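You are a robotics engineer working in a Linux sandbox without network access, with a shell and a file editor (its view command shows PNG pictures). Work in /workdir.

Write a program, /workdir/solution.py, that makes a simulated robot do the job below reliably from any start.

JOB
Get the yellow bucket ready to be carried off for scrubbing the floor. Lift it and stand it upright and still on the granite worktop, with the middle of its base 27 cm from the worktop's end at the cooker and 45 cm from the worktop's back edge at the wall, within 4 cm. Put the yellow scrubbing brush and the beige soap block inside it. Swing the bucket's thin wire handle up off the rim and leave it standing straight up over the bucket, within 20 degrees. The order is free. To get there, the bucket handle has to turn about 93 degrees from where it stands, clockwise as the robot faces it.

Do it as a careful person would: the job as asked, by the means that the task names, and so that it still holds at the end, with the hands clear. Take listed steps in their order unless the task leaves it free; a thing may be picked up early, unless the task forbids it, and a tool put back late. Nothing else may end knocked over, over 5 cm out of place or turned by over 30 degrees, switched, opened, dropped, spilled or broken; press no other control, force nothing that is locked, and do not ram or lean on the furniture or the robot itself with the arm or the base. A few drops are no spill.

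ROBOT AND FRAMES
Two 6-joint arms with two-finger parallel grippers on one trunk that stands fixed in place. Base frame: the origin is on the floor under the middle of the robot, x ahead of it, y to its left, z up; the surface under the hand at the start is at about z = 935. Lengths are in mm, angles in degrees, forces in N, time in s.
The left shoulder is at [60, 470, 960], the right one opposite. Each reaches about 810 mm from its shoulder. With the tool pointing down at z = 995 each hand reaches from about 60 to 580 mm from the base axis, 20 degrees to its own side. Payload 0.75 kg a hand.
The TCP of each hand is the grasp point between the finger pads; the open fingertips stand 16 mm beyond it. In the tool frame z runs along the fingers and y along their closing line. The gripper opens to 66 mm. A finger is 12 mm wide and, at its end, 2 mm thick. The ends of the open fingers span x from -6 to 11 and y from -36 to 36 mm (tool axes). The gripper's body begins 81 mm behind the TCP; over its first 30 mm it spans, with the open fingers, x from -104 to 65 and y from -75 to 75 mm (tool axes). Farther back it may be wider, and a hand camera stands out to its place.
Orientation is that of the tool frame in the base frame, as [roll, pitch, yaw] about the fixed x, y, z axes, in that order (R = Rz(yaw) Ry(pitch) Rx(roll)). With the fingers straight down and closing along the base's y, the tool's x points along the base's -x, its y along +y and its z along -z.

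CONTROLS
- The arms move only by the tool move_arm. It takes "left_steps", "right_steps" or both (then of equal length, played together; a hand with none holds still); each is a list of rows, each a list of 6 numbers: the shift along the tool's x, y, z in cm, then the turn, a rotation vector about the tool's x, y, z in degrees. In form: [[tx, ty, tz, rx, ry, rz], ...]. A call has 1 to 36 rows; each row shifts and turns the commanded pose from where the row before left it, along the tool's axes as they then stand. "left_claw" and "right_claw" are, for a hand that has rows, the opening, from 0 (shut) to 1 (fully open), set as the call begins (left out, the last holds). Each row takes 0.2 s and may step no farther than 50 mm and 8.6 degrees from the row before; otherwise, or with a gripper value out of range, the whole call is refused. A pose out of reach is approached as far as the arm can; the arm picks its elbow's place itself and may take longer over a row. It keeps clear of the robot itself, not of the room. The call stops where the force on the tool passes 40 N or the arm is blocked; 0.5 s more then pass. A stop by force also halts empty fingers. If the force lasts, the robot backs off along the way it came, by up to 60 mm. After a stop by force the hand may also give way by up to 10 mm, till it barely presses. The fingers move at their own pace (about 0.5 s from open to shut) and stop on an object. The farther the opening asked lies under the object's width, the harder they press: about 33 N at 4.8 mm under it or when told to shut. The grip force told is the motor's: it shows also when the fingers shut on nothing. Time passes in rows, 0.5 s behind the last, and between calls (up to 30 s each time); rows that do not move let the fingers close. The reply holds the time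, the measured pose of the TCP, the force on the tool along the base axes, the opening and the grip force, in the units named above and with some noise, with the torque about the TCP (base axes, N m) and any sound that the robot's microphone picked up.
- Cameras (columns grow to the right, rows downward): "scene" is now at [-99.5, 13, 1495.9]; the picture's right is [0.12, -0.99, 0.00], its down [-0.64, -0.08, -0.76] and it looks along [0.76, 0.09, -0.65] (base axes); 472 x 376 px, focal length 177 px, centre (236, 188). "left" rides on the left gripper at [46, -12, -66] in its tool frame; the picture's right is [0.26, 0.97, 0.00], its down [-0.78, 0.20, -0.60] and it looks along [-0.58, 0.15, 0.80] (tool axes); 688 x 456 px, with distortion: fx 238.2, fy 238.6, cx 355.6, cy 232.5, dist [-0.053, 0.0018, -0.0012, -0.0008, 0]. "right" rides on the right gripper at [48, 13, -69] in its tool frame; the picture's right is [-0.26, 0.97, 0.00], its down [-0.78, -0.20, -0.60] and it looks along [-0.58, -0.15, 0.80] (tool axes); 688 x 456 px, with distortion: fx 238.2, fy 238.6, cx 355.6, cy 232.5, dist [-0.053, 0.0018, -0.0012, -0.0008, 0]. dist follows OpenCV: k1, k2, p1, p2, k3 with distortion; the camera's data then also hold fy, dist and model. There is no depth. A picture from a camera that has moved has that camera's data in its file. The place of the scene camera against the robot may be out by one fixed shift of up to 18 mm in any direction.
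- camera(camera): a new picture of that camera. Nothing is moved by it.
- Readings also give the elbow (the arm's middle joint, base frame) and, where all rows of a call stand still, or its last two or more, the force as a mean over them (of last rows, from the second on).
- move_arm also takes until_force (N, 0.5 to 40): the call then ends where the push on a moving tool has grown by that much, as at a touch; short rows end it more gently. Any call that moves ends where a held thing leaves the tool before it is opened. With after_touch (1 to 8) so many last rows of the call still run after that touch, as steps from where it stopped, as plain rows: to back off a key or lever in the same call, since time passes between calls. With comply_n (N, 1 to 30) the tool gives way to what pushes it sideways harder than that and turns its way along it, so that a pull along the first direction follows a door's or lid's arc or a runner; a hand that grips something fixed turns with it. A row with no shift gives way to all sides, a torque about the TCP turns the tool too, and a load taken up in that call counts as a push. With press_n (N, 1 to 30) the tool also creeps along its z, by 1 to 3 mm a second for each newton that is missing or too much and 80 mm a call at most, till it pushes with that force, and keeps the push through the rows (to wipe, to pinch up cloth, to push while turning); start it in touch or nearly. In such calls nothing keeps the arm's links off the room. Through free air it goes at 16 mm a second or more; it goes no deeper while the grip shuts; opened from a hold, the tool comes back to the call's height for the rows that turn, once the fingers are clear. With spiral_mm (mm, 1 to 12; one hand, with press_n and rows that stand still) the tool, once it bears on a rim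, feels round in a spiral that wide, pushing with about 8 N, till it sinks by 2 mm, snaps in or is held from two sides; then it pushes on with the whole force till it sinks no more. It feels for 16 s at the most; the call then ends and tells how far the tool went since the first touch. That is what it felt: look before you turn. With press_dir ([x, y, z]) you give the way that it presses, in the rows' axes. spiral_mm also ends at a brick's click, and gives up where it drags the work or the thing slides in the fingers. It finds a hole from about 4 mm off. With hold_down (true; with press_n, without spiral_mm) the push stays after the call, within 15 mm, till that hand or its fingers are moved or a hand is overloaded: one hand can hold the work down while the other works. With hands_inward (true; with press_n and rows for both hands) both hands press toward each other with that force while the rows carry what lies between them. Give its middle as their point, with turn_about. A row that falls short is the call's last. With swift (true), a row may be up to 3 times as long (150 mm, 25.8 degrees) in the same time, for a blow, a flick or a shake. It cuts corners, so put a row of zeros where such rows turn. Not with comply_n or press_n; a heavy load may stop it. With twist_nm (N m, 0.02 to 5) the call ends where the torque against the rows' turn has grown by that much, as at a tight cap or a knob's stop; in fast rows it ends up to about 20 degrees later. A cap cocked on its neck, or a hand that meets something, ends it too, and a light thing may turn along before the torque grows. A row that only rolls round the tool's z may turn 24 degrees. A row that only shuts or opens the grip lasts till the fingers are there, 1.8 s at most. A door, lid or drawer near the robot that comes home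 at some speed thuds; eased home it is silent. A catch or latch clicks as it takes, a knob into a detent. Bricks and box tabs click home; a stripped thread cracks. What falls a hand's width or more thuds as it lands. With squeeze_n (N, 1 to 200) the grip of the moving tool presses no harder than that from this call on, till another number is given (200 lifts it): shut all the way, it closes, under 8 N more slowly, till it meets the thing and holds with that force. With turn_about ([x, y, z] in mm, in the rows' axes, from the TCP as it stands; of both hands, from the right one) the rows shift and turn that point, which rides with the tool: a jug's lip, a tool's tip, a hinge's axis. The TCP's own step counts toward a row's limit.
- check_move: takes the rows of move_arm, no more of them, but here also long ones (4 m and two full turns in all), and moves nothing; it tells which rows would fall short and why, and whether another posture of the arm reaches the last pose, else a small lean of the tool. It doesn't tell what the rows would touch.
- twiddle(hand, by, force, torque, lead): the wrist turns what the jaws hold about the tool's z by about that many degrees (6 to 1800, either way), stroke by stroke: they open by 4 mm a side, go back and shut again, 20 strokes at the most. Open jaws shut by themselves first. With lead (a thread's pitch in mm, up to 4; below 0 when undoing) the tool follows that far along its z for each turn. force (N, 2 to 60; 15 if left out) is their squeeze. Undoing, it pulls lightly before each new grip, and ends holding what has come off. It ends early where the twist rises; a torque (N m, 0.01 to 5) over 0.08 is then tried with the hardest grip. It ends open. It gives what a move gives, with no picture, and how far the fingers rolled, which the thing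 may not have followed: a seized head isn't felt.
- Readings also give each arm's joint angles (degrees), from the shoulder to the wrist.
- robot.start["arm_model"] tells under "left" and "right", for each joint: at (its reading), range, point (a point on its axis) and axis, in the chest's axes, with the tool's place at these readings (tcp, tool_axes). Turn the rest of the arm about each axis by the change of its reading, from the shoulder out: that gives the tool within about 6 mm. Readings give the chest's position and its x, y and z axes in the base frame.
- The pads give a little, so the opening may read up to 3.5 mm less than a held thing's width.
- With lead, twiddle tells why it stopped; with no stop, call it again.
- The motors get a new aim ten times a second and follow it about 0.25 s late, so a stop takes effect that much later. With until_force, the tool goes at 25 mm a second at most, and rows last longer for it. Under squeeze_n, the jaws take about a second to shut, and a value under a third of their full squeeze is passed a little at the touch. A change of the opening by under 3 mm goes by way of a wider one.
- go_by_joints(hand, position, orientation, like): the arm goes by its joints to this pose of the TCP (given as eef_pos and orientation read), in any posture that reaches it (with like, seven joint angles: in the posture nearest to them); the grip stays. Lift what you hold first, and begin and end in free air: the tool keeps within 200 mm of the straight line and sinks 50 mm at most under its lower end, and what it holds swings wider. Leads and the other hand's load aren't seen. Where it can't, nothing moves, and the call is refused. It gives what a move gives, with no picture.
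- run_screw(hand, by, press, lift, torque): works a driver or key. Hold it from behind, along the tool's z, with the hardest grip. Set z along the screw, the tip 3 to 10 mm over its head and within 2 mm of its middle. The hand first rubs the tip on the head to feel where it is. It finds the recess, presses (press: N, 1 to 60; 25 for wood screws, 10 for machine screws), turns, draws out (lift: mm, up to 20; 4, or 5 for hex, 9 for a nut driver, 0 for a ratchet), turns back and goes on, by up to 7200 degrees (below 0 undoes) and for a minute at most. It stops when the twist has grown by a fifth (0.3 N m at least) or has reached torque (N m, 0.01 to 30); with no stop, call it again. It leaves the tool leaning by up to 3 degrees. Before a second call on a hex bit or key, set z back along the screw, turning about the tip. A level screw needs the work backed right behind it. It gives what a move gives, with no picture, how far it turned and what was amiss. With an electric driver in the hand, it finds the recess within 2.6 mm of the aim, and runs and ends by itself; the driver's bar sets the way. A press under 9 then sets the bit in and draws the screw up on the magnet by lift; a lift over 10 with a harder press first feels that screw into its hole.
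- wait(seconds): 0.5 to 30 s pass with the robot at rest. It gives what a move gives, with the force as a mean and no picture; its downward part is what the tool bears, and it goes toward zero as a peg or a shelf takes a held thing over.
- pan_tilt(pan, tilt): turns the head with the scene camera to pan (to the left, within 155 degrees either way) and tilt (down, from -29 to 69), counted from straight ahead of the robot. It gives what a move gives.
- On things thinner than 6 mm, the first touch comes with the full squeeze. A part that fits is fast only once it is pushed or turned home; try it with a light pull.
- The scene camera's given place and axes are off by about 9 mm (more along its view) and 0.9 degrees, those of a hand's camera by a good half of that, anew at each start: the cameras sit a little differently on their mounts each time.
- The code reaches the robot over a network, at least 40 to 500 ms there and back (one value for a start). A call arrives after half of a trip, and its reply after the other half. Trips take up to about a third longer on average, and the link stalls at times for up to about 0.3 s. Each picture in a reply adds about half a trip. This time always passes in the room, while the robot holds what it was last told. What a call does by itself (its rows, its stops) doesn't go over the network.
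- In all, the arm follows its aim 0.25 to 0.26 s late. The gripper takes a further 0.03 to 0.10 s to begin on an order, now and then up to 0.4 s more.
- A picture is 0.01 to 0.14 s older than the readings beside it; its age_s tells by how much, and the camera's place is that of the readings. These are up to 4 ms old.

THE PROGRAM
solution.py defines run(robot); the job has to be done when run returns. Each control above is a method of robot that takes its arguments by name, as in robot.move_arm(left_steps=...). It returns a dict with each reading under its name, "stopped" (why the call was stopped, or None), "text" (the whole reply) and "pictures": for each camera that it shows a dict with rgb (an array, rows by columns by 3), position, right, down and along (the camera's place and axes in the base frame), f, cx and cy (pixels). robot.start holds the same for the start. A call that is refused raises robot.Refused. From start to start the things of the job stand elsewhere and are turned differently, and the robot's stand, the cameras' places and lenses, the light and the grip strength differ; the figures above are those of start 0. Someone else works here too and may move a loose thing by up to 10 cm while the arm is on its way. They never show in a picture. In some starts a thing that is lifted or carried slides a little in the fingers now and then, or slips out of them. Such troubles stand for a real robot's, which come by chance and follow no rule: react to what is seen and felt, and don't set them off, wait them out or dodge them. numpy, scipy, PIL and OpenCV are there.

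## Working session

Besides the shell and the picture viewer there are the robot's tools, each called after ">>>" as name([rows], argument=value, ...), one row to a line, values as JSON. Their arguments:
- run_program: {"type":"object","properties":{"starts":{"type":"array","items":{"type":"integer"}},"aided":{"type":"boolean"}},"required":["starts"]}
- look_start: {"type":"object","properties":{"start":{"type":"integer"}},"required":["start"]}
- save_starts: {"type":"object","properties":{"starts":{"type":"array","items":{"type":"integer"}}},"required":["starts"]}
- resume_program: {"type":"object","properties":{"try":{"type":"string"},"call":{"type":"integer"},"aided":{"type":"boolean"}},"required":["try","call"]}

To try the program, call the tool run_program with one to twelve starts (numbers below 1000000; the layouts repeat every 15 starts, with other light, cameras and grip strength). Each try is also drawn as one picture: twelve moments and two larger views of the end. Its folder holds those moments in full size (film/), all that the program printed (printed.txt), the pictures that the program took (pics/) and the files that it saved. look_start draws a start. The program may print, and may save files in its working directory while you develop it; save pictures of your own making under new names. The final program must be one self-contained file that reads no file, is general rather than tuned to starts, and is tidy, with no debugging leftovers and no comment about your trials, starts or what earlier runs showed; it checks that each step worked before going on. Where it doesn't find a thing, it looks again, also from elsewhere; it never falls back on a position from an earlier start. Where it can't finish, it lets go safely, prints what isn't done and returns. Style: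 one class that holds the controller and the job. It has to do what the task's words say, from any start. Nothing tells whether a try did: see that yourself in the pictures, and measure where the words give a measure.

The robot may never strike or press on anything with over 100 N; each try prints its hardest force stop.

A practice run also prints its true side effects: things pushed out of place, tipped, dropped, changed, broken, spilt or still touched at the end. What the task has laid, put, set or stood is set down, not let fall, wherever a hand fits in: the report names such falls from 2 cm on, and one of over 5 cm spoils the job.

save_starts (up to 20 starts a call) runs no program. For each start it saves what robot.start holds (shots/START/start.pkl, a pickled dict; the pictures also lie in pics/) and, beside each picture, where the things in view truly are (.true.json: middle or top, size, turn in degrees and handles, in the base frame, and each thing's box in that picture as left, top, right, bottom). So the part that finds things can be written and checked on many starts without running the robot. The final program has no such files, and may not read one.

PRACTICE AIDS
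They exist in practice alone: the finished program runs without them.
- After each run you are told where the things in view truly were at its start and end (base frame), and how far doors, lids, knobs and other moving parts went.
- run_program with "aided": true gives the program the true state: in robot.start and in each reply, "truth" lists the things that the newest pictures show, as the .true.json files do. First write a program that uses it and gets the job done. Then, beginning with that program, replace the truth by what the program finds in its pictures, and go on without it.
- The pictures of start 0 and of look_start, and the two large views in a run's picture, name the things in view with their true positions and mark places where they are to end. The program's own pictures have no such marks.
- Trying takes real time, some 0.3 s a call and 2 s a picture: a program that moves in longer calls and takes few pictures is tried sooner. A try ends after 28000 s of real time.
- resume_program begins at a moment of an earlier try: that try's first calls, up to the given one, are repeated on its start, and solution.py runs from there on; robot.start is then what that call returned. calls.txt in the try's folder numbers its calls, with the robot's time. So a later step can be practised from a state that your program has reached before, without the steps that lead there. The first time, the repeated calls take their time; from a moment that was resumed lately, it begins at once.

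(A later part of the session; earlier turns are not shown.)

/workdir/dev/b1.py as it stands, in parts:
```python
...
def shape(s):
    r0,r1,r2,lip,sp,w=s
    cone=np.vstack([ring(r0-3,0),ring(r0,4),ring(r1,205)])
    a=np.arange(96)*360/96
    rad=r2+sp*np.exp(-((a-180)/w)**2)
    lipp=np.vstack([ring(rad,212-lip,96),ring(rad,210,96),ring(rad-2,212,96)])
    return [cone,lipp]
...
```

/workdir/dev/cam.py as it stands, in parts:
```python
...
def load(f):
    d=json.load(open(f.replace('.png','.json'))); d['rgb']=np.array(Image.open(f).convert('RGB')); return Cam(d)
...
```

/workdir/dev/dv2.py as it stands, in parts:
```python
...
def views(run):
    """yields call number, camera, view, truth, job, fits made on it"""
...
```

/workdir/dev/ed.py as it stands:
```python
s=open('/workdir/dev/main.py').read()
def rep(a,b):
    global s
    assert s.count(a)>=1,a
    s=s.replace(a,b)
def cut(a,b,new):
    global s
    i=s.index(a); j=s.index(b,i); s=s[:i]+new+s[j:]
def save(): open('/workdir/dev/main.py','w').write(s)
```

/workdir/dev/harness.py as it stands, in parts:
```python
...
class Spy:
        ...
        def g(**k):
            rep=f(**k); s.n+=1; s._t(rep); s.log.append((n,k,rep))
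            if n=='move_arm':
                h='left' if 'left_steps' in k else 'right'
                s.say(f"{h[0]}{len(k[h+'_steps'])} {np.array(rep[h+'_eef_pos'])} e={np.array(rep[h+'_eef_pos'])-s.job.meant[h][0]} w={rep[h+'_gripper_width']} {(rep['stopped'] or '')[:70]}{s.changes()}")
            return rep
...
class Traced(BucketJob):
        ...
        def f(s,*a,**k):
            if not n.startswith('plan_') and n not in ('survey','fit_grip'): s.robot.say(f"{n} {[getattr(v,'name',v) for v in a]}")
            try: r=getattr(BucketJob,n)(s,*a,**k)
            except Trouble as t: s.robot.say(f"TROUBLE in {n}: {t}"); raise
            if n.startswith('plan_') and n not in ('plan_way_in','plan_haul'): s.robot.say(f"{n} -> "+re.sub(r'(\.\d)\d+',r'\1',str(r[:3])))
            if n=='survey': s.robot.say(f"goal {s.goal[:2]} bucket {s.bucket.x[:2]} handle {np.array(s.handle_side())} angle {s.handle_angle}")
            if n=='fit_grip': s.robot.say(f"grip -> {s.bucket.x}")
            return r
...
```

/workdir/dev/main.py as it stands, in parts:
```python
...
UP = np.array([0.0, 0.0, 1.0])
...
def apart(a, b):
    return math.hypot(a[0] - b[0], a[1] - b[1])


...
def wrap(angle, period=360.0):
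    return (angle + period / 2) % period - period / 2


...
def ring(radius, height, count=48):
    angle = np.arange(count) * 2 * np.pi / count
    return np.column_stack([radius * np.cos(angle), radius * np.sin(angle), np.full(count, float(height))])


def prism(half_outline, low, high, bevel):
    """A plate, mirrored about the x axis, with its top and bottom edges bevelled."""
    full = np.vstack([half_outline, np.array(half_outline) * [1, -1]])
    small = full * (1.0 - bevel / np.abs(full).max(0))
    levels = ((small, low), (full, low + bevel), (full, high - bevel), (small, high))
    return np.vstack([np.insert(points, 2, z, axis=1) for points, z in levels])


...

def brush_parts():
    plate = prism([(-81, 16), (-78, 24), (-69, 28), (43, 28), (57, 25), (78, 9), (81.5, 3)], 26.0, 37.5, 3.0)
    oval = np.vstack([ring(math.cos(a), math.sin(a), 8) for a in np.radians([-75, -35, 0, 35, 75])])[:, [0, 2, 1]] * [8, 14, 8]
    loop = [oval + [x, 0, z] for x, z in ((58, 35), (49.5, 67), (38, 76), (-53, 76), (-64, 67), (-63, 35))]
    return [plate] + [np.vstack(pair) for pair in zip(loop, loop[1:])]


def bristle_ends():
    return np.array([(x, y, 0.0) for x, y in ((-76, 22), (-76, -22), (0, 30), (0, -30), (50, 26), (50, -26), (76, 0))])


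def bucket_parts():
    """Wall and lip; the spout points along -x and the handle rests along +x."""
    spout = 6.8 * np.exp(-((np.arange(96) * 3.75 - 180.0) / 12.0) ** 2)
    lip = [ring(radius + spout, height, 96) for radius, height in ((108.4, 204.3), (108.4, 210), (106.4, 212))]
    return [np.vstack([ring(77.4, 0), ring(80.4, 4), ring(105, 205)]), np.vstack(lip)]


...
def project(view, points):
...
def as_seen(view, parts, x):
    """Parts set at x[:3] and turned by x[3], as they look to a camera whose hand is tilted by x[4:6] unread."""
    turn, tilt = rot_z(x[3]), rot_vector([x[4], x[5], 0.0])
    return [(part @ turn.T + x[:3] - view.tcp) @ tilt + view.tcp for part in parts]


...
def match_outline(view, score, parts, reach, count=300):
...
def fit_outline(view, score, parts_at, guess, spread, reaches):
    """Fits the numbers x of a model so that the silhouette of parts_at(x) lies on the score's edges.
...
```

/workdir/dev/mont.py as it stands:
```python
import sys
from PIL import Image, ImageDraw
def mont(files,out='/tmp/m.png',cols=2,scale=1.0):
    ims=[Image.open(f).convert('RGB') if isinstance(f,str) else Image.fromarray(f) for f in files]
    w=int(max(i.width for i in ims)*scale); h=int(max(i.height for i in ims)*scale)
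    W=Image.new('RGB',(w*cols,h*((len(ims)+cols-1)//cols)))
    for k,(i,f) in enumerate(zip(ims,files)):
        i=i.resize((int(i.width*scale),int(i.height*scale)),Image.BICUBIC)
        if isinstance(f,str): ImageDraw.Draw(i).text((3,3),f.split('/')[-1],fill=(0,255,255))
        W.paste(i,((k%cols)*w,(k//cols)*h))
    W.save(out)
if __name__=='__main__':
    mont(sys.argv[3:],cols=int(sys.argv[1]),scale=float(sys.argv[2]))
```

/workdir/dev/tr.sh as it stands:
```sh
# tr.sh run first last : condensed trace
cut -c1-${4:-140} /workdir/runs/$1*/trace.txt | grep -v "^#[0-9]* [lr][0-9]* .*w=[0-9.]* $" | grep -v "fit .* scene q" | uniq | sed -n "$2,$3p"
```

View /tmp/m.png

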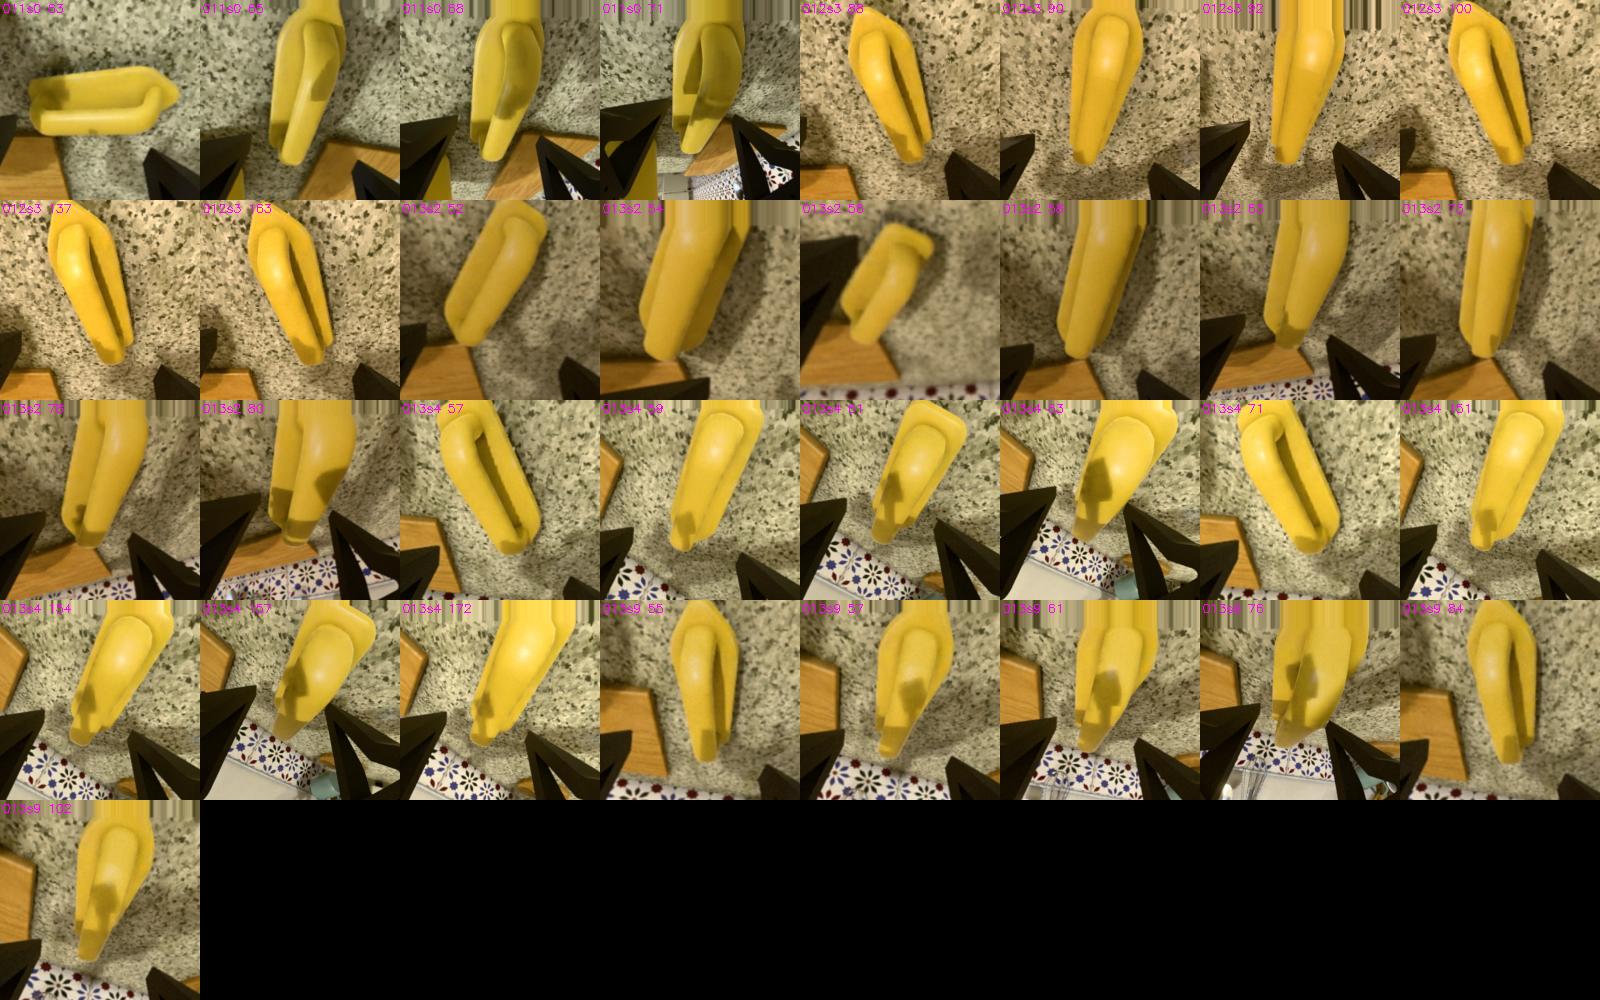

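```bash
cd /workdir/dev && cat > k3.py <<'EOF'
exec(open('dv2.py').read())
use=pickle.load(open('/tmp/use.pkl','rb'))
OV=np.vstack([ring(math.cos(a), math.sin(a), 8) for a in np.radians([-75, -35, 0, 35, 75])])[:, [0, 2, 1]]
def parts_of(s):
    o=s[:16].reshape(8,2); plate=prism([tuple(p) for p in o],s[16],s[17],s[18])
    L=s[19:].reshape(-1,4)
    loop=[OV*[t,w,t]+[x,0,z] for x,z,w,t in L]
    return [plate]+[np.vstack(p) for p in zip(loop,loop[1:])]
s0=np.r_[np.array([(-81,16),(-78,24),(-69,28),(0,28.5),(43,28),(57,25),(78,9),(81.5,3)]).ravel(),26,37.5,3,
  np.array([(58,35,14,8),(49.5,67,14,8),(38,76,14,8),(-8,76.2,14,8),(-53,76,14,8),(-64,67,14,8),(-63,35,14,8)]).ravel()]
sp=np.r_[np.full(16,2.),2,2,1,np.tile([3,2,2,1.5],7)]
s=s0.copy(); X=[]
for run,n,v,sc,x,rel,fx in use:
    best=max([fit_outline(v,sc,lambda x:as_seen(v,parts_of(s),x),np.r_[g[:3],x[3],g[4:]],[8,8,3,5,2,2],(30,15,8,4)) for g in (x,fx,np.r_[x[:4],fx[4:]])],key=lambda f:f.quality-apart(f.x,x)/100)
    X.append(best.x)
X=np.array(X); N=len(use); ns=len(s)
for it in range(10):
    reach=[10,8,8,6,6,5,5,4,4,4][it]
    H=np.zeros((ns+6*N,)*2); g=np.zeros(ns+6*N); tot=[]
    P=parts_of(s); dP=[np.vstack(parts_of(s+0.05*d)) for d in np.eye(ns)]; P0=np.vstack(P)
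    for i,(run,n,v,sc,x,rel,fx) in enumerate(use):
        m=match_outline(v,sc,as_seen(v,P,X[i]),reach); ok=~np.isnan(m.offset)
        aim=(m.pixels[ok]*m.normals[ok]).sum(1)+m.offset[ok]
        def mis(c,x):
            c=as_seen(v,[c],x)[0]; a,b=c[m.a[ok]],c[m.b[ok]]
            return (project(v,a+(b-a)*m.share[ok,None])*m.normals[ok]).sum(1)-aim
        r=mis(P0,X[i]); J=np.column_stack([(mis(c,X[i])-r)/0.05 for c in dP]+[(mis(P0,X[i]+0.05*d)-r)/0.05 for d in np.eye(6)])
        grain=max(1,0.9*238/np.linalg.norm(rel-[0,0,50]))
        w=0.3/((0.6*grain)**2+r**2); idx=np.r_[np.arange(ns),ns+6*i+np.arange(6)]
        H[np.ix_(idx,idx)]+=(J.T*w)@J; g[idx]+=J.T@(w*r); tot.append(np.median(np.abs(r)))
        ps=np.array([6,6,4,4,3,3.]); k=idx[ns:]; H[k,k]+=ps**-2; d=X[i]-x; d[3]=wrap(d[3]); g[k]+=d/ps**2
    k=np.arange(ns); H[k,k]+=sp**-2; g[k]+=(s-s0)/sp**2
    d=-np.linalg.solve(H,g); s+=d[:ns]; X+=d[ns:].reshape(N,6); print(it,np.mean(tot).round(2))
print(s[:16].reshape(8,2).tolist().__repr__()[:0],s[:16].reshape(8,2).T,s[16:19]); print(s[19:].reshape(-1,4))
for (run,n,v,sc,x,rel,fx),xx in zip(use,X):
    q0=fit_outline(v,sc,lambda x:as_seen(v,brush_parts(),x),xx,[8,8,3,5,2,2],(15,8,4)).quality
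    q=fit_outline(v,sc,lambda x:as_seen(v,parts_of(s),x),xx,[8,8,3,5,2,2],(15,8,4)).quality
    d=xx-x; d[3]=wrap(d[3]); print(run,n,int(np.linalg.norm(rel)),d,round(q0,2),round(q,2))
pickle.dump((s,X),open('/tmp/shape.pkl','wb'))
EOF
time python k3.py
```

```text
0 1.09
1 0.69
2 0.52
3 0.44
4 0.41
5 0.4
6 0.39
7 0.38
8 0.4
9 0.39
 [[-80.3 -76.6 -70.7   0.4  41.3  56.9  78.   81.3]
 [ 14.9  21.3  23.5  28.5  31.   25.4   8.2   3. ]] [24.6 37.4  2.8]
[[ 58.4  35.1  14.1   8.1]
 [ 48.1  66.6  13.    7. ]
 [ 36.   76.1  12.6   7.7]
 [ -7.9  76.4  12.8   8. ]
 [-53.7  75.8  13.1   8. ]
 [-64.2  67.9  12.9   7.8]
 [-63.7  35.   13.    8.1]]
011_start0 63 282 [ 2.1  1.3 -0.3 -3.  -0.   1.2] 0.87 0.89
011_start0 65 232 [ 0.7  0.6 -3.2 -2.8 -0.1  1. ] 0.8 0.77
011_start0 68 188 [ 0.4 -1.6 -1.2 -2.3 -0.9  1.2] 0.66 0.69
011_start0 71 153 [ 0.1 -3.9 -2.6 -2.5 -2.7  0.9] 0.66 0.79
012_start3 88 270 [ 2.4 -3.8  2.8 -0.9 -0.  -1.4] 0.76 0.92
012_start3 90 232 [-1.8 -1.  -1.4 -1.7  1.1  0.4] 0.61 0.95
012_start3 92 182 [-0.3  0.6 -1.3 -1.6  1.5  0.2] 0.62 0.95
012_start3 100 262 [ 2.9 -3.2  3.1 -1.2  0.1 -1.6] 0.77 0.94
012_start3 137 262 [ 2.8 -4.6  1.8 -1.  -0.5 -1.8] 0.73 0.9
012_start3 163 267 [ 2.4 -4.2  2.6 -1.1 -0.2 -1.3] 0.75 0.92
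013_start2 52 269 [-3.6 -0.5  1.6 -3.1  5.5 -2.2] 0.66 0.74
013_start2 54 264 [ 0.5  0.9  5.1 -2.6  4.9 -2.6] 0.6 0.82
013_start2 56 352 [-8.1 -3.1 -1.3 -2.2  6.2 -1.6] 0.65 0.88
013_start2 58 220 [ 0.1  1.   5.7 -3.   4.9 -1.5] 0.52 0.82
013_start2 63 179 [-3.2  2.3  3.4 -0.6  4.6 -2. ] 0.63 0.82
013_start2 73 227 [-0.4 -0.8  2.9 -3.   4.6 -1.4] 0.55 0.87
013_start2 78 182 [-2.3  1.6  0.5 -1.1  5.2 -2.6] 0.74 0.88
013_start2 80 151 [-1.7  3.  -0.8 -0.   5.2 -3.3] 0.76 0.88
013_start4 57 257 [ 2.5 -3.9  0.3 -0.3 -1.2 -1.1] 0.81 0.88
013_start4 59 219 [ 2.2 -0.7 -1.3 -0.2 -0.6 -0.2] 0.69 0.97
013_start4 61 188 [ 1.4 -0.4 -2.3 -0.1 -0.5  0.3] 0.65 0.95
013_start4 63 147 [ 4.5  1.3 -1.9 -0.3  0.3 -0.5] 0.6 0.77
013_start4 71 251 [ 2.5 -3.5  0.5 -0.2 -1.2 -1.1] 0.82 0.9
013_start4 151 212 [ 1.8 -0.6 -1.4 -0.1 -0.6  0. ] 0.71 0.98
013_start4 154 183 [ 0.7 -0.5 -2.4 -0.1 -0.6  0.6] 0.71 0.95
013_start4 157 153 [ 1.1  0.5 -2.4  0.   0.3  0.3] 0.58 0.84
013_start4 172 175 [ 0.6 -0.3 -2.2 -0.2 -0.5  0.6] 0.74 0.98
013_start9 55 267 [ 4.9 -4.5 -1.3 -1.5 -4.4 -1.2] 0.74 0.9
013_start9 57 216 [ 3.9 -1.7 -2.1 -2.1 -3.2 -0.7] 0.51 0.93
013_start9 61 173 [ 0.8 -1.4 -1.  -1.7 -3.1  0.3] 0.62 0.8
013_start9 76 142 [ 3.2 -1.4 -0.1 -2.2 -2.9 -0.7] 0.61 0.76
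013_start9 84 271 [ 6.3 -5.1 -1.7 -1.5 -4.4 -1.6] 0.72 0.88
013_start9 102 224 [ 2.  -2.4 -1.5 -1.7 -3.4  0.3] 0.58 0.88
real	0m4.907s
user	0m5.041s
sys	0m0.064s
```

```bash
cd /workdir/dev && python - <<'EOF'
exec(open('ed.py').read())
cut("def brush_parts():","def bucket_parts():",'''def brush_parts():
    """The plate and the loop to hold it by; the nose points along x."""
    plate = prism([(-80.5, 15), (-76.5, 21.5), (-70.5, 23.5), (41, 31.2), (57, 25.5), (78, 8), (81.5, 3)], 24.6, 37.4, 2.8)
    ball = np.vstack([ring(math.cos(a), math.sin(a), 8) for a in np.radians([-75, -35, 0, 35, 75])])
    oval = ball[:, [0, 2, 1]] * [8, 13, 8]
    loop = [oval + [x, 0, z] for x, z in ((58.5, 35), (47.5, 66), (36, 76), (-53.5, 76), (-64, 68), (-63.5, 35))]
    return [plate] + [np.vstack(pair) for pair in zip(loop, loop[1:])]


def bristle_ends():
    return np.array([(-76, 22, 0), (-76, -22, 0), (41, 30, 0), (41, -30, 0), (76, 0, 0)], float)


''')
save()
EOF
bash tr.sh 013_start2 1 200 150 | grep -v "fit brush"; grep -n "" ../runs/011_start0/trace.txt | tail -32 | cut -c1-150
```

```text
#3 goal [480 63] bucket [514 -31] handle [-161 7] angle None
#3 carry_by_rim []
#3 plan_rim_carry -> ('left', (80, -50, -1), 0)
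#4 l36 [485 142 1201] e=[10 55 -4] w=56.0 B[523,-45,1055]y-74t0 S[386,355,968]y180t0 R[579,289,991]y-34t0 H93
#6 fit bucket hand q0.70 err=[-1 12 -6] yaw 1 tilt [4 -6]
#8 fit bucket hand q0.68 err=[-2 12 -1] yaw -1 tilt [3 -6]
#8 TROUBLE in plan_rim_carry: no hand can carry the bucket by its rim
#10 TROUBLE in carry_by_rim: no hand can carry the bucket by its rim
#13 goal [480 63] bucket [513 -31] handle [-162 5] angle None
#13 carry_by_rim []
#13 plan_rim_carry -> ('right', (290, 50, 1), -20)
#16 fit bucket hand q0.69 err=[4 -1 -4] yaw -0 tilt [5 1]
#18 fit bucket hand q0.64 err=[0 -2 -1] yaw 0 tilt [6 2]
#18 plan_rim_carry -> ('right', (290, 50, 1), -20)
#20 r4 [569 -139 1149] e=[-0 1 1] w=6.8 B[531,-41,1055]y-79t0
#21 r4 [568 -139 1179] e=[-1 0 -3] w=5.9 B[537,-57,1071]y-78t10
#22 r17 [434 -19 1183] e=[-1 1 0] w=6.0 B[433,70,1067]y-98t10
#23 r7 [433 -23 1155] e=[-2 -3 11] w=6.2 B[432,85,1057]y-99t1
#24 r4 [432 -23 1155] e=[-3 -3 10] w=55.9 B[435,87,1055]y-99t0
#28 goal [480 63] bucket [427 96] handle [173 4] angle None
#28 stow ['soap']
#30 fit bucket hand q0.70 err=[-4 6 5] yaw 0 tilt [4 -6]
#32 fit soap hand q0.84 err=[5 -4 3] yaw -1 tilt [6 -6]
#32 plan_pick -> ((359.0), 15, 0)
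#34 fit soap hand q0.83 err=[4 -2 0] yaw 1 tilt [6 -6]
#36 fit soap hand q0.81 err=[1 -1 -1] yaw 1 tilt [7 -4]
#38 fit soap hand q0.79 err=[-1 0 -2] yaw 2 tilt [7 -3]
#39 l4 [385 355 974] e=[0 1 -0] w=52.4 S[386,354,968]y179t0
#40 l5 [384 355 1024] e=[-0 1 -0] w=52.4 S[387,356,1018]y-180t1
#41 l29 [422 102 1226] e=[0 -1 -3] w=52.3 S[426,95,1209]y139t23
#43 l4 [420 101 1186] e=[-0 -3 0] w=52.3 S[422,96,1169]y138t13
#44 l22 [426 97 990] e=[-1 -0 -5] w=52.3 S[426,97,973]y134t3
#45 l4 [426 97 991] e=[-1 -0 -3] w=66.0 S[426,97,971]y134t0
#48 goal [479 63] bucket [427 95] handle [171 3] angle None
#48 stow ['brush']
#50 fit bucket hand q0.66 err=[-4 6 6] yaw -0 tilt [4 -7]
#56 plan_pick -> ((325.7), 20, 0)
#65 TROUBLE in stow: the brush has been moved
#67 goal [479 63] bucket [427 96] handle [171 3] angle None
#67 stow ['brush']
#69 fit bucket hand q0.63 err=[-5 5 4] yaw 0 tilt [4 -6]
#71 plan_pick -> ((320.6), 15, 5)
#81 l4 [570 289 1024] e=[-1 1 -1] w=23.4 R[575,283,991]y-35t1
#82 l5 [571 289 1073] e=[-1 0 -1] w=23.4 R[575,283,1041]y-33t1
#83 l15 [408 120 1289] e=[0 -2 -4] w=23.4 R[422,95,1260]y-40t33
#85 l4 [418 106 1255] e=[-2 -3 -3] w=23.4 R[430,83,1223]y-41t28
#86 l2 [420 109 1257] e=[-0 -0 -1] w=23.4 R[431,85,1225]y-41t28
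#87 l21 [435 96 1077] e=[1 1 4] w=23.4 R[434,84,1039]y-43t13
#88 l4 [435 96 1075] e=[1 1 2] w=42.4 R[432,85,1032]y-44t0
#91 goal [480 63] bucket [426 96] handle [170 3] angle None
#91 raise_handle []
#91 plan_swing -> (0, 1)
#93 fit bucket hand q0.70 err=[-2 4 -6] yaw -2 tilt [-0 -8]
#96 fit bucket hand q0.72 err=[-2 5 -7] yaw 3 tilt [0 -8]
#98 grip -> [427 98 945 171 0 -8]
#99 l6 [324 114 1159] e=[-1 -1 0] w=66.0 B[436,87,1055]y-99t0 R[433,85,1032]y-44t0 H92
#100 l36 [435 98 1285] e=[-1 0 2] w=66.0 H-3
#101 l4 [433 99 1259] e=[-0 1 1] w=66.0 H-4
#102 l4 [432 99 1259] e=[-1 2 1] w=0.0 B[436,86,1055]y-99t0 R[433,84,1032]y-44t0 H-93
#104 TROUBLE in raise_handle: the fingers missed the handle's grip
#106 goal [479 63] bucket [428 95] handle [11 33] angle None
#106 raise_handle []
#106 TROUBLE in plan_swing: the hand cannot get under the handle
#106 TROUBLE in raise_handle: the hand cannot get under the handle
#107 goal [479 63] bucket [428 95] handle [9 31] angle None
#107 carry_by_rim []
#107 plan_rim_carry -> ('left', (150, 40, -1), 90)
#109 fit bucket none
#111 TROUBLE in carry_by_rim: the bucket is not where it was
#113 goal [480 63] bucket [428 95] handle [9 29] angle None
#113 raise_handle []
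#113 TROUBLE in plan_swing: the hand cannot get under the handle
#113 TROUBLE in raise_handle: the hand cannot get under the handle
#114 goal [480 63] bucket [428 95] handle [8 29] angle None
#114 carry_by_rim []
#114 plan_rim_carry -> ('left', (150, 40, -1), 90)
#116 fit bucket hand q0.68 err=[-7 10 13] yaw -164 tilt [7 -2]
#119 fit bucket hand q0.69 err=[-6 2 13] yaw 177 tilt [9 -4]
#119 plan_rim_carry -> ('left', (150, 40, -1), 90)
#124 l4 [336 132 1156] e=[-1 -0 1] w=5.7 B[428,82,1055]y-103t0 R[424,79,1032]y-49t0
#125 l4 [339 130 1180] e=[1 -1 -10] w=7.5 B[433,89,1074]y-98t3 R[428,87,1051]y-43t3
#126 l25 [370 24 1181] e=[-4 -4 -10] w=7.5 B[402,103,1091]y-8t8 R[404,96,1069]y46t8
#127 l7 [369 25 1143] e=[-4 -3 -10] w=6.8 B[408,106,1061]y-10t4 R[410,101,1038]y44t4
#128 l4 [370 28 1149] e=[-4 -1 -3] w=55.8 B[406,101,1055]y-11t0 R[409,97,1032]y43t0
#131 goal [480 63] bucket [399 109] handle [84 6] angle None
#131 raise_handle []
#131 plan_swing -> (0, -1)
#133 fit bucket hand q0.61 err=[1 16 14] yaw -175 tilt [9 1]
#135 fit bucket hand q0.55 err=[1 14 12] yaw -175 tilt [8 1]
#135 fit bucket hand q0.57 err=[3 11 13] yaw -174 tilt [8 0]
#139 grip -> [413 109 969 83 8 0]
#141 l36 [413 99 1304] e=[2 -2 -2] w=65.8 B[406,98,1055]y-11t0 R[409,95,1032]y43t0 H-5
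#143 l4 [413 104 1282] e=[1 0 1] w=7.0 B[407,98,1055]y-11t0 R[410,95,1032]y43t0
#144 l1 [413 104 1282] e=[1 0 1] w=7.0 B[407,99,1055]y-11t0
#145 l4 [417 102 1307] e=[5 -2 -8] w=6.9 B[417,101,1082]y-11t3 R[421,98,1059]y43t3 H-7
#146 l9 [498 54 1305] e=[3 -4 -11] w=6.9 B[487,48,1087]y19t2 R[492,47,1064]y73t2 H-8
#147 l7 [496 56 1276] e=[1 -1 -2] w=6.9 B[485,51,1058]y18t2 R[490,50,1035]y72t2
#148 l4 [495 56 1277] e=[0 -1 -1] w=66.0 B[487,53,1055]y18t0 R[493,51,1032]y71t0 H-26
#149 l8 [462 137 1280] e=[1 -4 -2] w=66.0 B[475,95,1055]y21t0 R[481,93,1032]y74t0 H-38
#150 l26 [303 469 1158] e=[3 -0 0] w=66.0 B[472,105,1055]y18t0 R[478,103,1032]y72t0 H-93
#151 goal [479 63] bucket [461 114] handle [111 6] angle None
#151 raise_handle []
#151 plan_swing -> (0, -1)
#153 fit bucket hand q0.64 err=[0 11 9] yaw -177 tilt [8 0]
#156 fit bucket hand q0.70 err=[3 12 13] yaw -177 tilt [7 -0]
#158 grip -> [477 117 968 112 7 -0]
#159 l6 [439 213 1181] e=[2 0 0] w=66.0 H-92
#160 l36 [480 107 1302] e=[0 -2 -3] w=66.0 B[472,104,1055]y18t0 H6
#161 l4 [479 110 1280] e=[-0 -2 1] w=66.0 H93
#164 TROUBLE in raise_handle: the fingers missed the handle's grip
#166 goal [479 63] bucket [461 114] handle [-73 14] angle None
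#166 raise_handle []
#166 TROUBLE in plan_swing: the hand cannot get under the handle
#166 TROUBLE in raise_handle: the hand cannot get under the handle
#167 goal [479 63] bucket [462 113] handle [-74 4] angle None
#167 carry_by_rim []
#167 plan_rim_carry -> ('left', (130, -40, 1), -110)
#169 fit bucket hand q0.93 err=[2 13 -10] yaw -1 tilt [4 -6]
#170 l5 [390 182 1180] e=[-1 -5 -1] w=55.9 R[478,102,1032]y71t0
#172 fit bucket hand q0.79 err=[-7 6 -7] yaw -0 tilt [3 -6]
#172 plan_rim_carry -> ('left', (130, -40, 1), -100)
#174 l4 [404 196 1142] e=[-1 1 0] w=5.5 B[473,104,1055]y18t0
#175 l4 [405 190 1166] e=[-1 -3 -11] w=5.5 B[473,114,1066]y23t7 R[478,115,1043]y76t7
#176 l33 [511 170 1178] e=[1 2 1] w=5.5 B[431,96,1059]y-73t3 R[428,89,1036]y-19t3
#177 l7 [507 174 1171] e=[-2 6 32] w=5.7 B[423,99,1055]y-71t0 R[420,91,1032]y-17t0
#178 l4 [505 174 1160] e=[-5 6 21] w=55.6 B[423,98,1055]y-71t0
#181 goal [479 63] bucket [414 107] handle [-164 4] angle None
#181 raise_handle []
#181 plan_swing -> (5, 1)
#183 fit bucket hand q0.72 err=[-7 8 -4] yaw -5 tilt [1 -7]
#188 fit bucket hand q0.67 err=[-7 11 -9] yaw -1 tilt [1 -7]
#190 grip -> [415 111 944 -162 1 -7]
#193 l36 [423 112 1281] e=[-0 -2 -0] w=65.7 B[422,98,1055]y-72t0 R[419,91,1032]y-18t0 H-2
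#194 l4 [421 113 1255] e=[-0 0 -0] w=65.7 H-3
#195 l4 [420 113 1255] e=[-1 1 -1] w=0.0 B[432,108,1055]y-71t0 R[431,100,1032]y-19t0 H-93
#197 TROUBLE in raise_handle: the fingers missed the handle's grip
#199 goal [479 63] bucket [423 116] handle [-164 2] angle 28.0
#199 mounts [(([4., 4., -2]), 0.68), (([5., -4., -8]), 0.58)]
120:#93 l4 [369 8 1170] e=[-2 -2 -11] w=3.8 B[443,89,1084]y-164t2 R[447,99,1061]y136t2
121:#94 l9 [357 49 1167] e=[-1 -4 -14] w=3.8 B[430,130,1080]y-164t2 R[434,140,1057]y136t2
122:#95 l6 [355 54 1144] e=[-3 1 -2] w=4.0 B[428,135,1056]y-164t1 R[432,144,1033]y136t1
123:#96 l4 [356 55 1145] e=[-1 2 -1] w=56.1 B[429,134,1055]y-164t0 R[432,144,1032]y136t0
124:#97 l7 [315 77 1212] e=[-1 -0 -4] w=56.1 
125:#98 l26 [302 467 1158] e=[2 -4 0] w=56.1 
126:#98 survey []
127:#99 fit bucket scene q0.91 err=[-7 -1 -1] yaw 2 tilt [0 -0]
128:#99 goal [487 59] bucket [422 133] handle [109 3] mounts [(([7., -2., -13]), (0.65)), (([3., -3., -3]), (0.51))]
129:#99 raise_handle []
130:#99 plan_swing -> (0, -1)
131:#100 l8 [362 304 1210] e=[0 1 -1] w=65.9 
132:#101 fit bucket hand q0.76 err=[-4 3 -6] yaw 3 tilt [-2 2]
133:#102 l4 [377 281 1185] e=[0 0 -0] w=65.9 
134:#103 fit bucket hand q0.71 err=[-5 2 -7] yaw 1 tilt [-2 2]
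135:#103 fit bucket hand q0.71 err=[-5 2 -7] yaw 2 tilt [-2 2]
136:#104 l5 [387 250 1158] e=[0 -1 -1] w=65.9 
137:#106 l20 [397 220 1218] e=[-0 -0 -3] w=65.9 R[432,143,1032]y136t0 H62
138:#108 l3 [398 219 1206] e=[0 -1 -0] w=65.9 H68
139:#110 l27 [428 127 1284] e=[1 -2 -3] w=65.9 H-3
140:#111 l2 [428 129 1284] e=[1 1 -2] w=65.9 H-2
141:#113 l5 [425 135 1263] e=[0 0 2] w=65.9 B[428,132,1055]y-164t0 S[429,140,971]y-50t0 R[431,141,1032]y136t0
142:#115 l4 [426 136 1260] e=[1 1 -1] w=15.3 B[427,128,1058]y-164t2 S[427,133,974]y-50t2 R[429,137,1034]y136t2 H-4
143:#116 l4 [428 134 1288] e=[3 -0 -8] w=15.3 B[425,128,1085]y-164t2 S[425,133,1001]y-50t2 R[428,136,1062]y136t2 H-5
144:#117 l8 [492 59 1282] e=[2 -2 -14] w=15.3 B[491,52,1074]y-136t4 S[489,53,990]y-22t4 R[490,60,1050]y164t4 H-10
145:#118 l6 [486 63 1268] e=[-3 2 6] w=15.3 B[491,52,1059]y-138t3 S[487,55,975]y-24t3 R[489,60,1036]y162t3 H-3
146:#119 l4 [487 64 1267] e=[-2 3 6] w=50.4 B[489,47,1055]y-139t0 S[487,54,971]y-25t0 R[487,55,1032]y160t0 H-6
147:#121 l7 [426 123 1278] e=[0 1 -1] w=50.4 
148:#123 l24 [301 469 1159] e=[0 -1 1] w=50.4 
149:#123 survey []
150:#124 fit bucket scene q0.87 err=[-9 3 -1] yaw -23 tilt [0 -0]
151:#124 goal [487 59] bucket [480 50] handle [108 2] mounts [(([7., -2., -13]), (0.65)), (([3., -3., -3]), (0.51))]
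```

```bash
cd /workdir/dev && sed -n 112,122p ../runs/011_start0/calls.txt | cut -c1-200; cat > x1.py <<'EOF'


import pickle
np.set_printoptions(precision=1, suppress=True, linewidth=200)
def run(robot):
    log=[]; T={}
    def note(tag,rep):
        log.append((tag,rep))
        for t in rep.get('truth') or []: T[t['name']]=t
        b=T.get('bucket',{}); print(tag,'H',T.get('bucket handle',{}).get('now'),'B',b.get('centre'),b.get('tilt'),'w',rep.get('left_gripper_width'),rep.get('left_gripper_force'),rep.get('left_eef_pos'),rep.get('left_wrist_force'))
        return rep
    R=note('start',robot.start)
    axes=Rotation.from_euler("xyz", R["left_orientation"], degrees=True).as_matrix()
    def go(tag,shift,n=3,**k):
        s=axes.T@np.array(shift,float)/10/n
        return note(tag,robot.move_arm(left_steps=[[*map(float,s),0,0,0]]*n+[[0]*6]*2,**k))
    go('light',[0,0,0],left_claw=0,squeeze_n=4)
    h=T['bucket handle']; near=np.cross(h['axis'],UP); print('near',near,h)
    for aim in (3,5,7,9,11,13,16,20):
        for i in range(3):
            d=aim-T['bucket handle']['now']
            if abs(d)<1: break
            go('shift',near*d*2.04)
        go(f'open{aim}',[0,0,0],left_claw=0.45)
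        note('wait',robot.wait(seconds=4)); go('still',[0,0,0],1)
        if T['bucket handle']['now']>aim+4: break
        go('shut',[0,0,0],5,left_claw=0,squeeze_n=4)
    pickle.dump(log,open('x1.pkl','wb'))
EOF
cat main.py x1.py > ../solution.py
```

```text
112 218.9 s camera
113 220.6 s move_arm
114 220.7 s camera
115 222.6 s move_arm
116 224.0 s move_arm
117 226.2 s move_arm
118 228.0 s move_arm
119 229.6 s move_arm
120 229.7 s camera
121 232.0 s move_arm
122 232.1 s camera
```

>>> resume_program(try="011_start0", call=118, aided=true)

```text
start 0: the program ran to its end; ended at 291 s after 27 calls; force stops 0; side effects: pail/bail is still touched; picture: runs/014_start0/film.png
truly, at the start (base frame, mm): bucket middle [470.0, -140.0, 1055.0], turned 180.0 degrees; far worktop top [510.0, 170.0, 949.0], turned -90.0 degrees; scrubbing brush middle [575.0, 287.0, 991.0], turned 91.0 degrees; soap block middle [439.0, 344.0, 968.0], turned -25.0 degrees; bucket handle middle [470.0, -34.0, 1139.0], turned to 93.0 degrees (shut 93.0, open -93.0); front left burner knob middle [318.0, -473.0, 832.0], turned to 0.0 degrees (shut 0.0, open 180.0); back left burner knob middle [318.0, -545.0, 832.0], turned to 0.0 degrees (shut 0.0, open 180.0); oven dial middle [318.0, -340.0, 832.0], turned to 0.0 degrees (shut 0.0, open 240.0); middle burner knob middle [318.0, -618.0, 832.0], turned to 0.0 degrees (shut 0.0, open 180.0); cooker glass lid middle [542.0, -675.0, 940.0], turned to -0.0 degrees (shut 0.0, open 90.0); oven light button middle [323.0, -750.0, 850.0], slid to -0.0 (shut 0.0, open 3.0)
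truly, at the end (base frame, mm): bucket middle [490.0, 48.0, 1055.0], turned -138.0 degrees; far worktop top [510.0, 170.0, 949.0], turned -90.0 degrees; scrubbing brush middle [489.0, 58.0, 1032.0], turned 161.0 degrees; soap block middle [487.0, 56.0, 971.0], turned -25.0 degrees; bucket handle middle [467.0, 75.0, 1245.0], turned to 19.4 degrees (shut 93.0, open -93.0); front left burner knob middle [318.0, -473.0, 832.0], turned to 0.0 degrees (shut 0.0, open 180.0); back left burner knob middle [318.0, -545.0, 832.0], turned to 0.0 degrees (shut 0.0, open 180.0); oven dial middle [318.0, -340.0, 832.0], turned to 0.0 degrees (shut 0.0, open 240.0); middle burner knob middle [318.0, -618.0, 832.0], turned to 0.0 degrees (shut 0.0, open 180.0); cooker glass lid middle [542.0, -675.0, 940.0], turned to -0.0 degrees (shut 0.0, open 90.0); oven light button middle [323.0, -750.0, 850.0], slid to -0.0 (shut 0.0, open 3.0); long bread board middle [750.0, -15.0, 957.0], turned -89.0 degrees; potato masher middle [900.0, 125.0, 1226.0], turned -90.0 degrees; tea strainer middle [900.0, 45.0, 1271.0], turned -90.0 degrees; bottle opener middle [901.0, 187.0, 1265.0], turned -90.0 degrees; slotted spoon middle [900.0, -30.0, 1206.0], turned -90.0 degrees
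truly, parts that move: bucket handle turns from 93 (shut) to -93 (open) degrees: 93 at the start, -9.7 to 93 on the way, 19.4 at the end; front left burner knob turns from 0 (shut) to 180 (open) degrees: 0 at the start, 0 to 0 on the way, 0 at the end; back left burner knob turns from 0 (shut) to 180 (open) degrees: 0 at the start, 0 to 0 on the way, 0 at the end; oven dial turns from 0 (shut) to 240 (open) degrees: 0 at the start, 0 to 0 on the way, 0 at the end; middle burner knob turns from 0 (shut) to 180 (open) degrees: 0 at the start, 0 to 0 on the way, 0 at the end; cooker glass lid turns from 0 (shut) to 90 (open) degrees: -0 at the start, -0 to -0 on the way, -0 at the end; oven light button slides from 0 (shut) to 3 (open) mm: -0 at the start, -0 to -0 on the way, -0 at the end; top green drawer slides from 0 (shut) to 390 (open) mm: 0 at the start, 0 to 0 on the way, 0 at the end
, 'centre': [498.0, 56.0, 1254.0], 'handles': [[498.0, 57.0, 1265.0]], 'moves': 'turns', 'axis': [-0.74, -0.67, 0.04], 'pivot': [494.0, 53.0, 1148.0], 'now': -0.4, 'shut_open': [93.0, -93.0]}
shift H 2.5 B [492.0, 50.0, 1058.0] 2 w 16.0 5.8 [481.2, 66.6, 1267.3] [12.6, -12.6, 10.4]
open3 H 3.1 B [490.0, 48.0, 1055.0] 0 w 30.0 0.1 [482.1, 67.8, 1266.1] [7.8, -7.5, 3.3]
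wait H 3.1 B [490.0, 48.0, 1055.0] 0 w 30.0 0.0 [481.9, 68.1, 1266.0] [6.8, -5.9, 2.9]
still H 3.1 B [490.0, 48.0, 1055.0] 0 w 30.0 0.0 [481.8, 68.2, 1266.0] [7.3, -6.0, 2.6]
shut H 3.0 B [490.0, 48.0, 1055.0] 0 w 15.8 3.5 [481.2, 68.6, 1264.6] [-1.2, 0.2, 0.1]
shift H 3.9 B [490.0, 48.0, 1055.0] 0 w 16.0 3.9 [480.1, 69.9, 1264.4] [13.1, -12.6, 10.4]
shift H 4.6 B [490.0, 48.0, 1055.0] 0 w 16.0 3.5 [479.3, 70.9, 1264.5] [15.1, -12.6, 9.6]
open5 H 4.6 B [490.0, 48.0, 1055.0] 0 w 29.8 0.1 [480.2, 72.3, 1262.4] [13.6, -11.4, 8.6]
wait H 4.6 B [490.0, 48.0, 1055.0] 0 w 29.8 0.0 [479.7, 72.5, 1262.4] [9.9, -8.1, 5.7]
still H 4.6 B [490.0, 48.0, 1055.0] 0 w 29.8 0.1 [479.7, 72.5, 1262.6] [9.5, -9.2, 4.9]
shut H 5.4 B [490.0, 48.0, 1055.0] 0 w 15.8 4.5 [478.8, 73.1, 1264.1] [9.5, -8.9, 6.2]
shift H 6.4 B [490.0, 48.0, 1055.0] 0 w 15.8 4.0 [477.3, 74.7, 1264.0] [12.9, -11.8, 10.1]
open7 H 6.5 B [490.0, 48.0, 1055.0] 0 w 29.6 0.1 [477.2, 75.0, 1263.9] [10.7, -8.7, 5.1]
wait H 6.5 B [490.0, 48.0, 1055.0] 0 w 29.6 0.1 [476.8, 75.2, 1263.9] [8.6, -6.5, 2.5]
still H 6.5 B [490.0, 48.0, 1055.0] 0 w 29.6 0.0 [476.4, 75.3, 1264.0] [8.2, -6.5, 2.4]
shut H 6.5 B [490.0, 48.0, 1055.0] 0 w 15.5 2.4 [476.3, 75.5, 1264.2] [10.5, -8.5, 6.6]
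shift H 8.2 B [490.0, 48.0, 1055.0] 0 w 15.5 2.9 [473.9, 78.3, 1263.7] [12.5, -13.1, 9.9]
open9 H 8.3 B [490.0, 48.0, 1055.0] 0 w 29.6 0.0 [473.9, 78.6, 1263.7] [10.4, -7.1, 3.7]
wait H 8.3 B [490.0, 48.0, 1055.0] 0 w 29.6 0.0 [473.4, 78.8, 1263.9] [7.1, -5.7, 2.4]
still H 8.3 B [490.0, 48.0, 1055.0] 0 w 29.6 0.0 [473.3, 78.9, 1264.0] [8.0, -6.2, 1.6]
shut H 8.7 B [490.0, 48.0, 1055.0] 0 w 15.1 3.8 [472.5, 79.5, 1263.8] [0.6, -1.4, 0.5]
shift H 9.6 B [490.0, 48.0, 1055.0] 0 w 14.9 3.7 [471.1, 81.1, 1263.5] [11.8, -13.4, 9.4]
shift H 11.3 B [490.0, 48.0, 1055.0] 0 w 14.9 3.8 [468.9, 83.7, 1263.0] [13.0, -12.7, 10.1]
open11 H 19.1 B [490.0, 48.0, 1055.0] 0 w 30.0 0.3 [468.6, 83.8, 1263.0] [8.9, -9.3, 2.9]
wait H 19.3 B [490.0, 48.0, 1055.0] 0 w 30.0 0.2 [468.2, 84.0, 1263.0] [6.8, -6.0, 1.5]
still H 19.4 B [490.0, 48.0, 1055.0] 0 w 30.0 0.8 [468.1, 84.1, 1263.0] [6.9, -5.2, -0.1]
```

```bash
cd /workdir/dev && head -c 1500 ../runs/014_start0/printed.txt; python - <<'EOF'
exec(open('dv2.py').read())
L=pickle.load(open('../runs/014_start0/x1.pkl','rb'))
print([(i,t,list((r.get('pictures') or {}).keys())) for i,(t,r) in enumerate(L)][:8])
sel=[i for i,(t,r) in enumerate(L) if t in('light','open3','open9','open11')]
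mont([np.asarray(L[i][1]['pictures']['left']['rgb'],np.uint8) for i in sel],cols=2)
EOF
```

```text
start H -3.1 B [491.0, 52.0, 1059.0] 3 w 15.3 32.7 [486.4, 62.8, 1268.1] [13.4, -14.7, 11.8]
light H -0.4 B [492.0, 50.0, 1058.0] 2 w 16.2 5.9 [486.0, 62.6, 1267.7] [10.1, -9.0, 7.7]
near [-0.7  0.7  0. ] {'name': 'bucket handle', 'centre': [498.0, 56.0, 1254.0], 'handles': [[498.0, 57.0, 1265.0]], 'moves': 'turns', 'axis': [-0.74, -0.67, 0.04], 'pivot': [494.0, 53.0, 1148.0], 'now': -0.4, 'shut_open': [93.0, -93.0]}
shift H 2.5 B [492.0, 50.0, 1058.0] 2 w 16.0 5.8 [481.2, 66.6, 1267.3] [12.6, -12.6, 10.4]
open3 H 3.1 B [490.0, 48.0, 1055.0] 0 w 30.0 0.1 [482.1, 67.8, 1266.1] [7.8, -7.5, 3.3]
wait H 3.1 B [490.0, 48.0, 1055.0] 0 w 30.0 0.0 [481.9, 68.1, 1266.0] [6.8, -5.9, 2.9]
still H 3.1 B [490.0, 48.0, 1055.0] 0 w 30.0 0.0 [481.8, 68.2, 1266.0] [7.3, -6.0, 2.6]
shut H 3.0 B [490.0, 48.0, 1055.0] 0 w 15.8 3.5 [481.2, 68.6, 1264.6] [-1.2, 0.2, 0.1]
shift H 3.9 B [490.0, 48.0, 1055.0] 0 w 16.0 3.9 [480.1, 69.9, 1264.4] [13.1, -12.6, 10.4]
shift H 4.6 B [490.0, 48.0, 1055.0] 0 w 16.0 3.5 [479.3, 70.9, 1264.5] [15.1, -12.6, 9.6]
open5 H 4.6 B [490.0, 48.0, 1055.0] 0 w 29.8 0.1 [480.2, 72.3, 1262.4] [13.6, -11.4, 8.6]
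wait H 4.6 B [490.0, 48.0, 1055.0] 0 w 29.8 0.0 [479.7, 72.5, 1262.4] [9.9, -8.1, 5.7]
still H 4.6 B [490.0, 48.0, 1055.0] 0 w 29.8 0.1 [479.7, 72.5, 1262.6] [9.5, -9.2, 4.9]
shut H 5.4 B [490.0, 48.0, 1055.0] 0 w 15.8 4.5 [478.8, 73.1, 1264.1] [9.5, -8.9, 6.2]
shift H 6.4 B [490.0, 48.0, 1055.0] 0 w 15.8 4.0 [477.3, 74.7, 1264.0] [12.9, -11.8, 10.1]
open7 H 6.5 B [(0, 'start', []), (1, 'light', []), (2, 'shift', []), (3, 'open3', []), (4, 'wait', []), (5, 'still', []), (6, 'shut', []), (7, 'shift', [])]Traceback (most recent call last):
  File "<stdin>", line 5, in <module>
KeyError: 'left'
```

View /tmp/m.png

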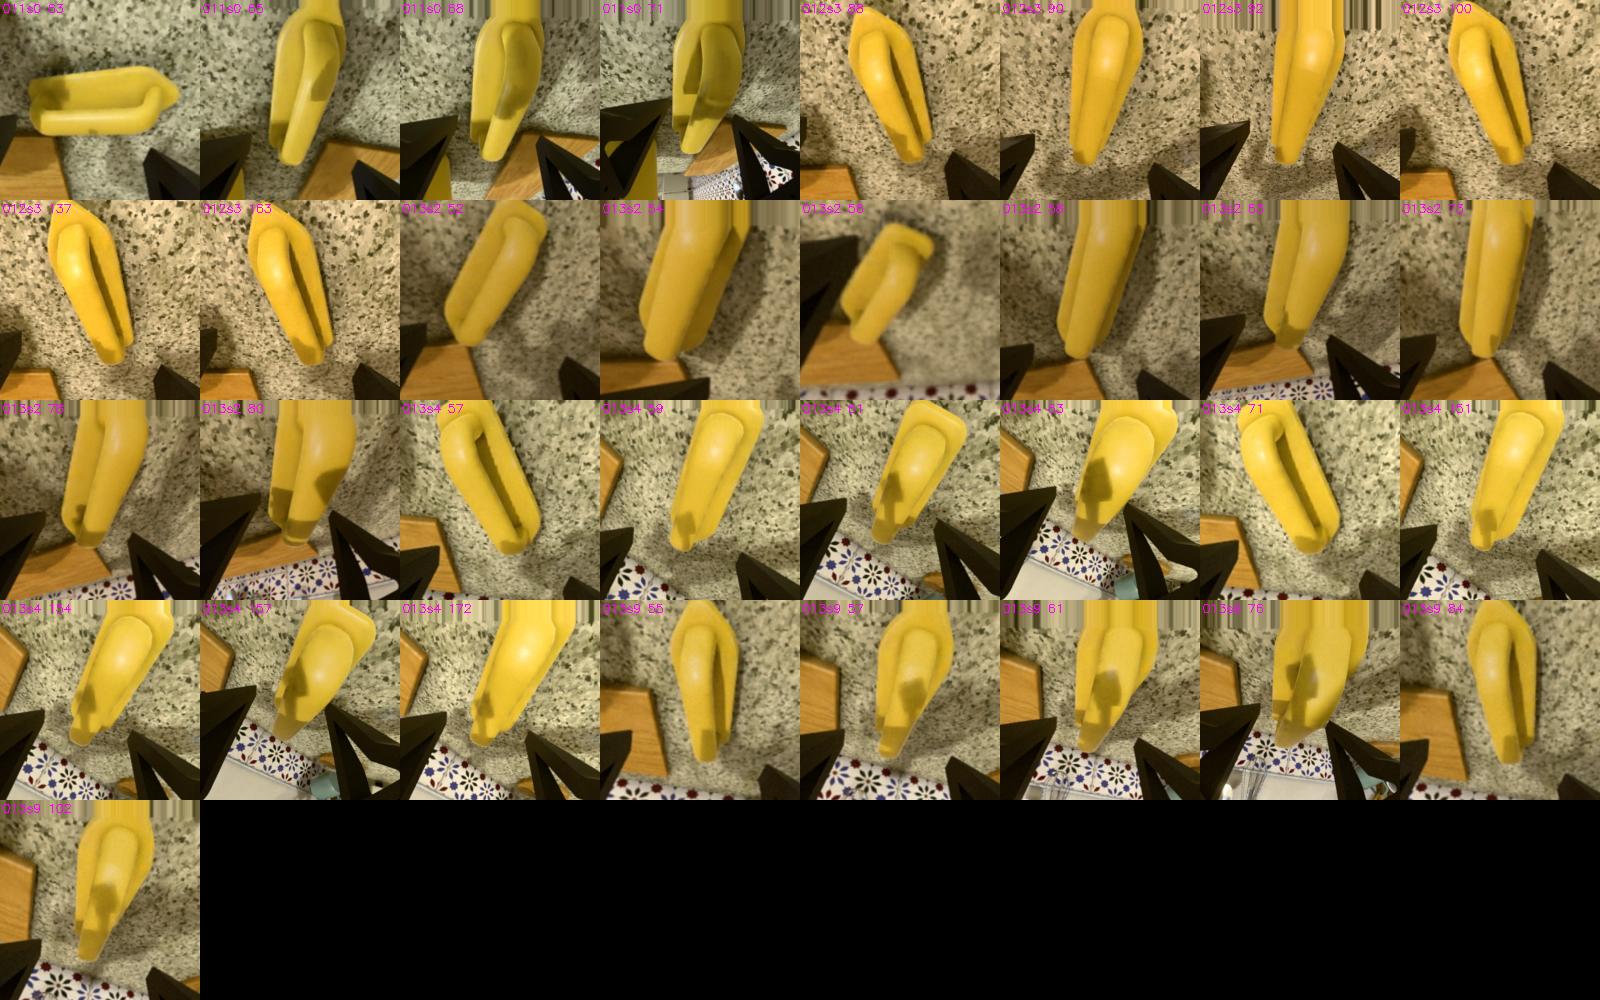

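```bash
cd /workdir/dev
python - <<'EOF'
exec(open('dv2.py').read())
ims=[]
for n,c,v,T,j,F in views('011_start0'):
    if n in (112,114,120,122): ims.append(v.rgb.astype(np.uint8)); print(n,c,v.eye,v.tcp)
mont(ims,cols=2)
EOF
```

```text
112 left [ 355.   178.7 1321.8] [ 428.1  129.4 1284.3]
114 left [ 350.7  189.2 1289. ] [ 425.3  134.8 1263.4]
120 left [ 395.7   77.1 1292.6] [ 487.4   63.9 1267.2]
122 left [ 334.4  135.3 1304. ] [ 425.9  122.7 1278. ]
```

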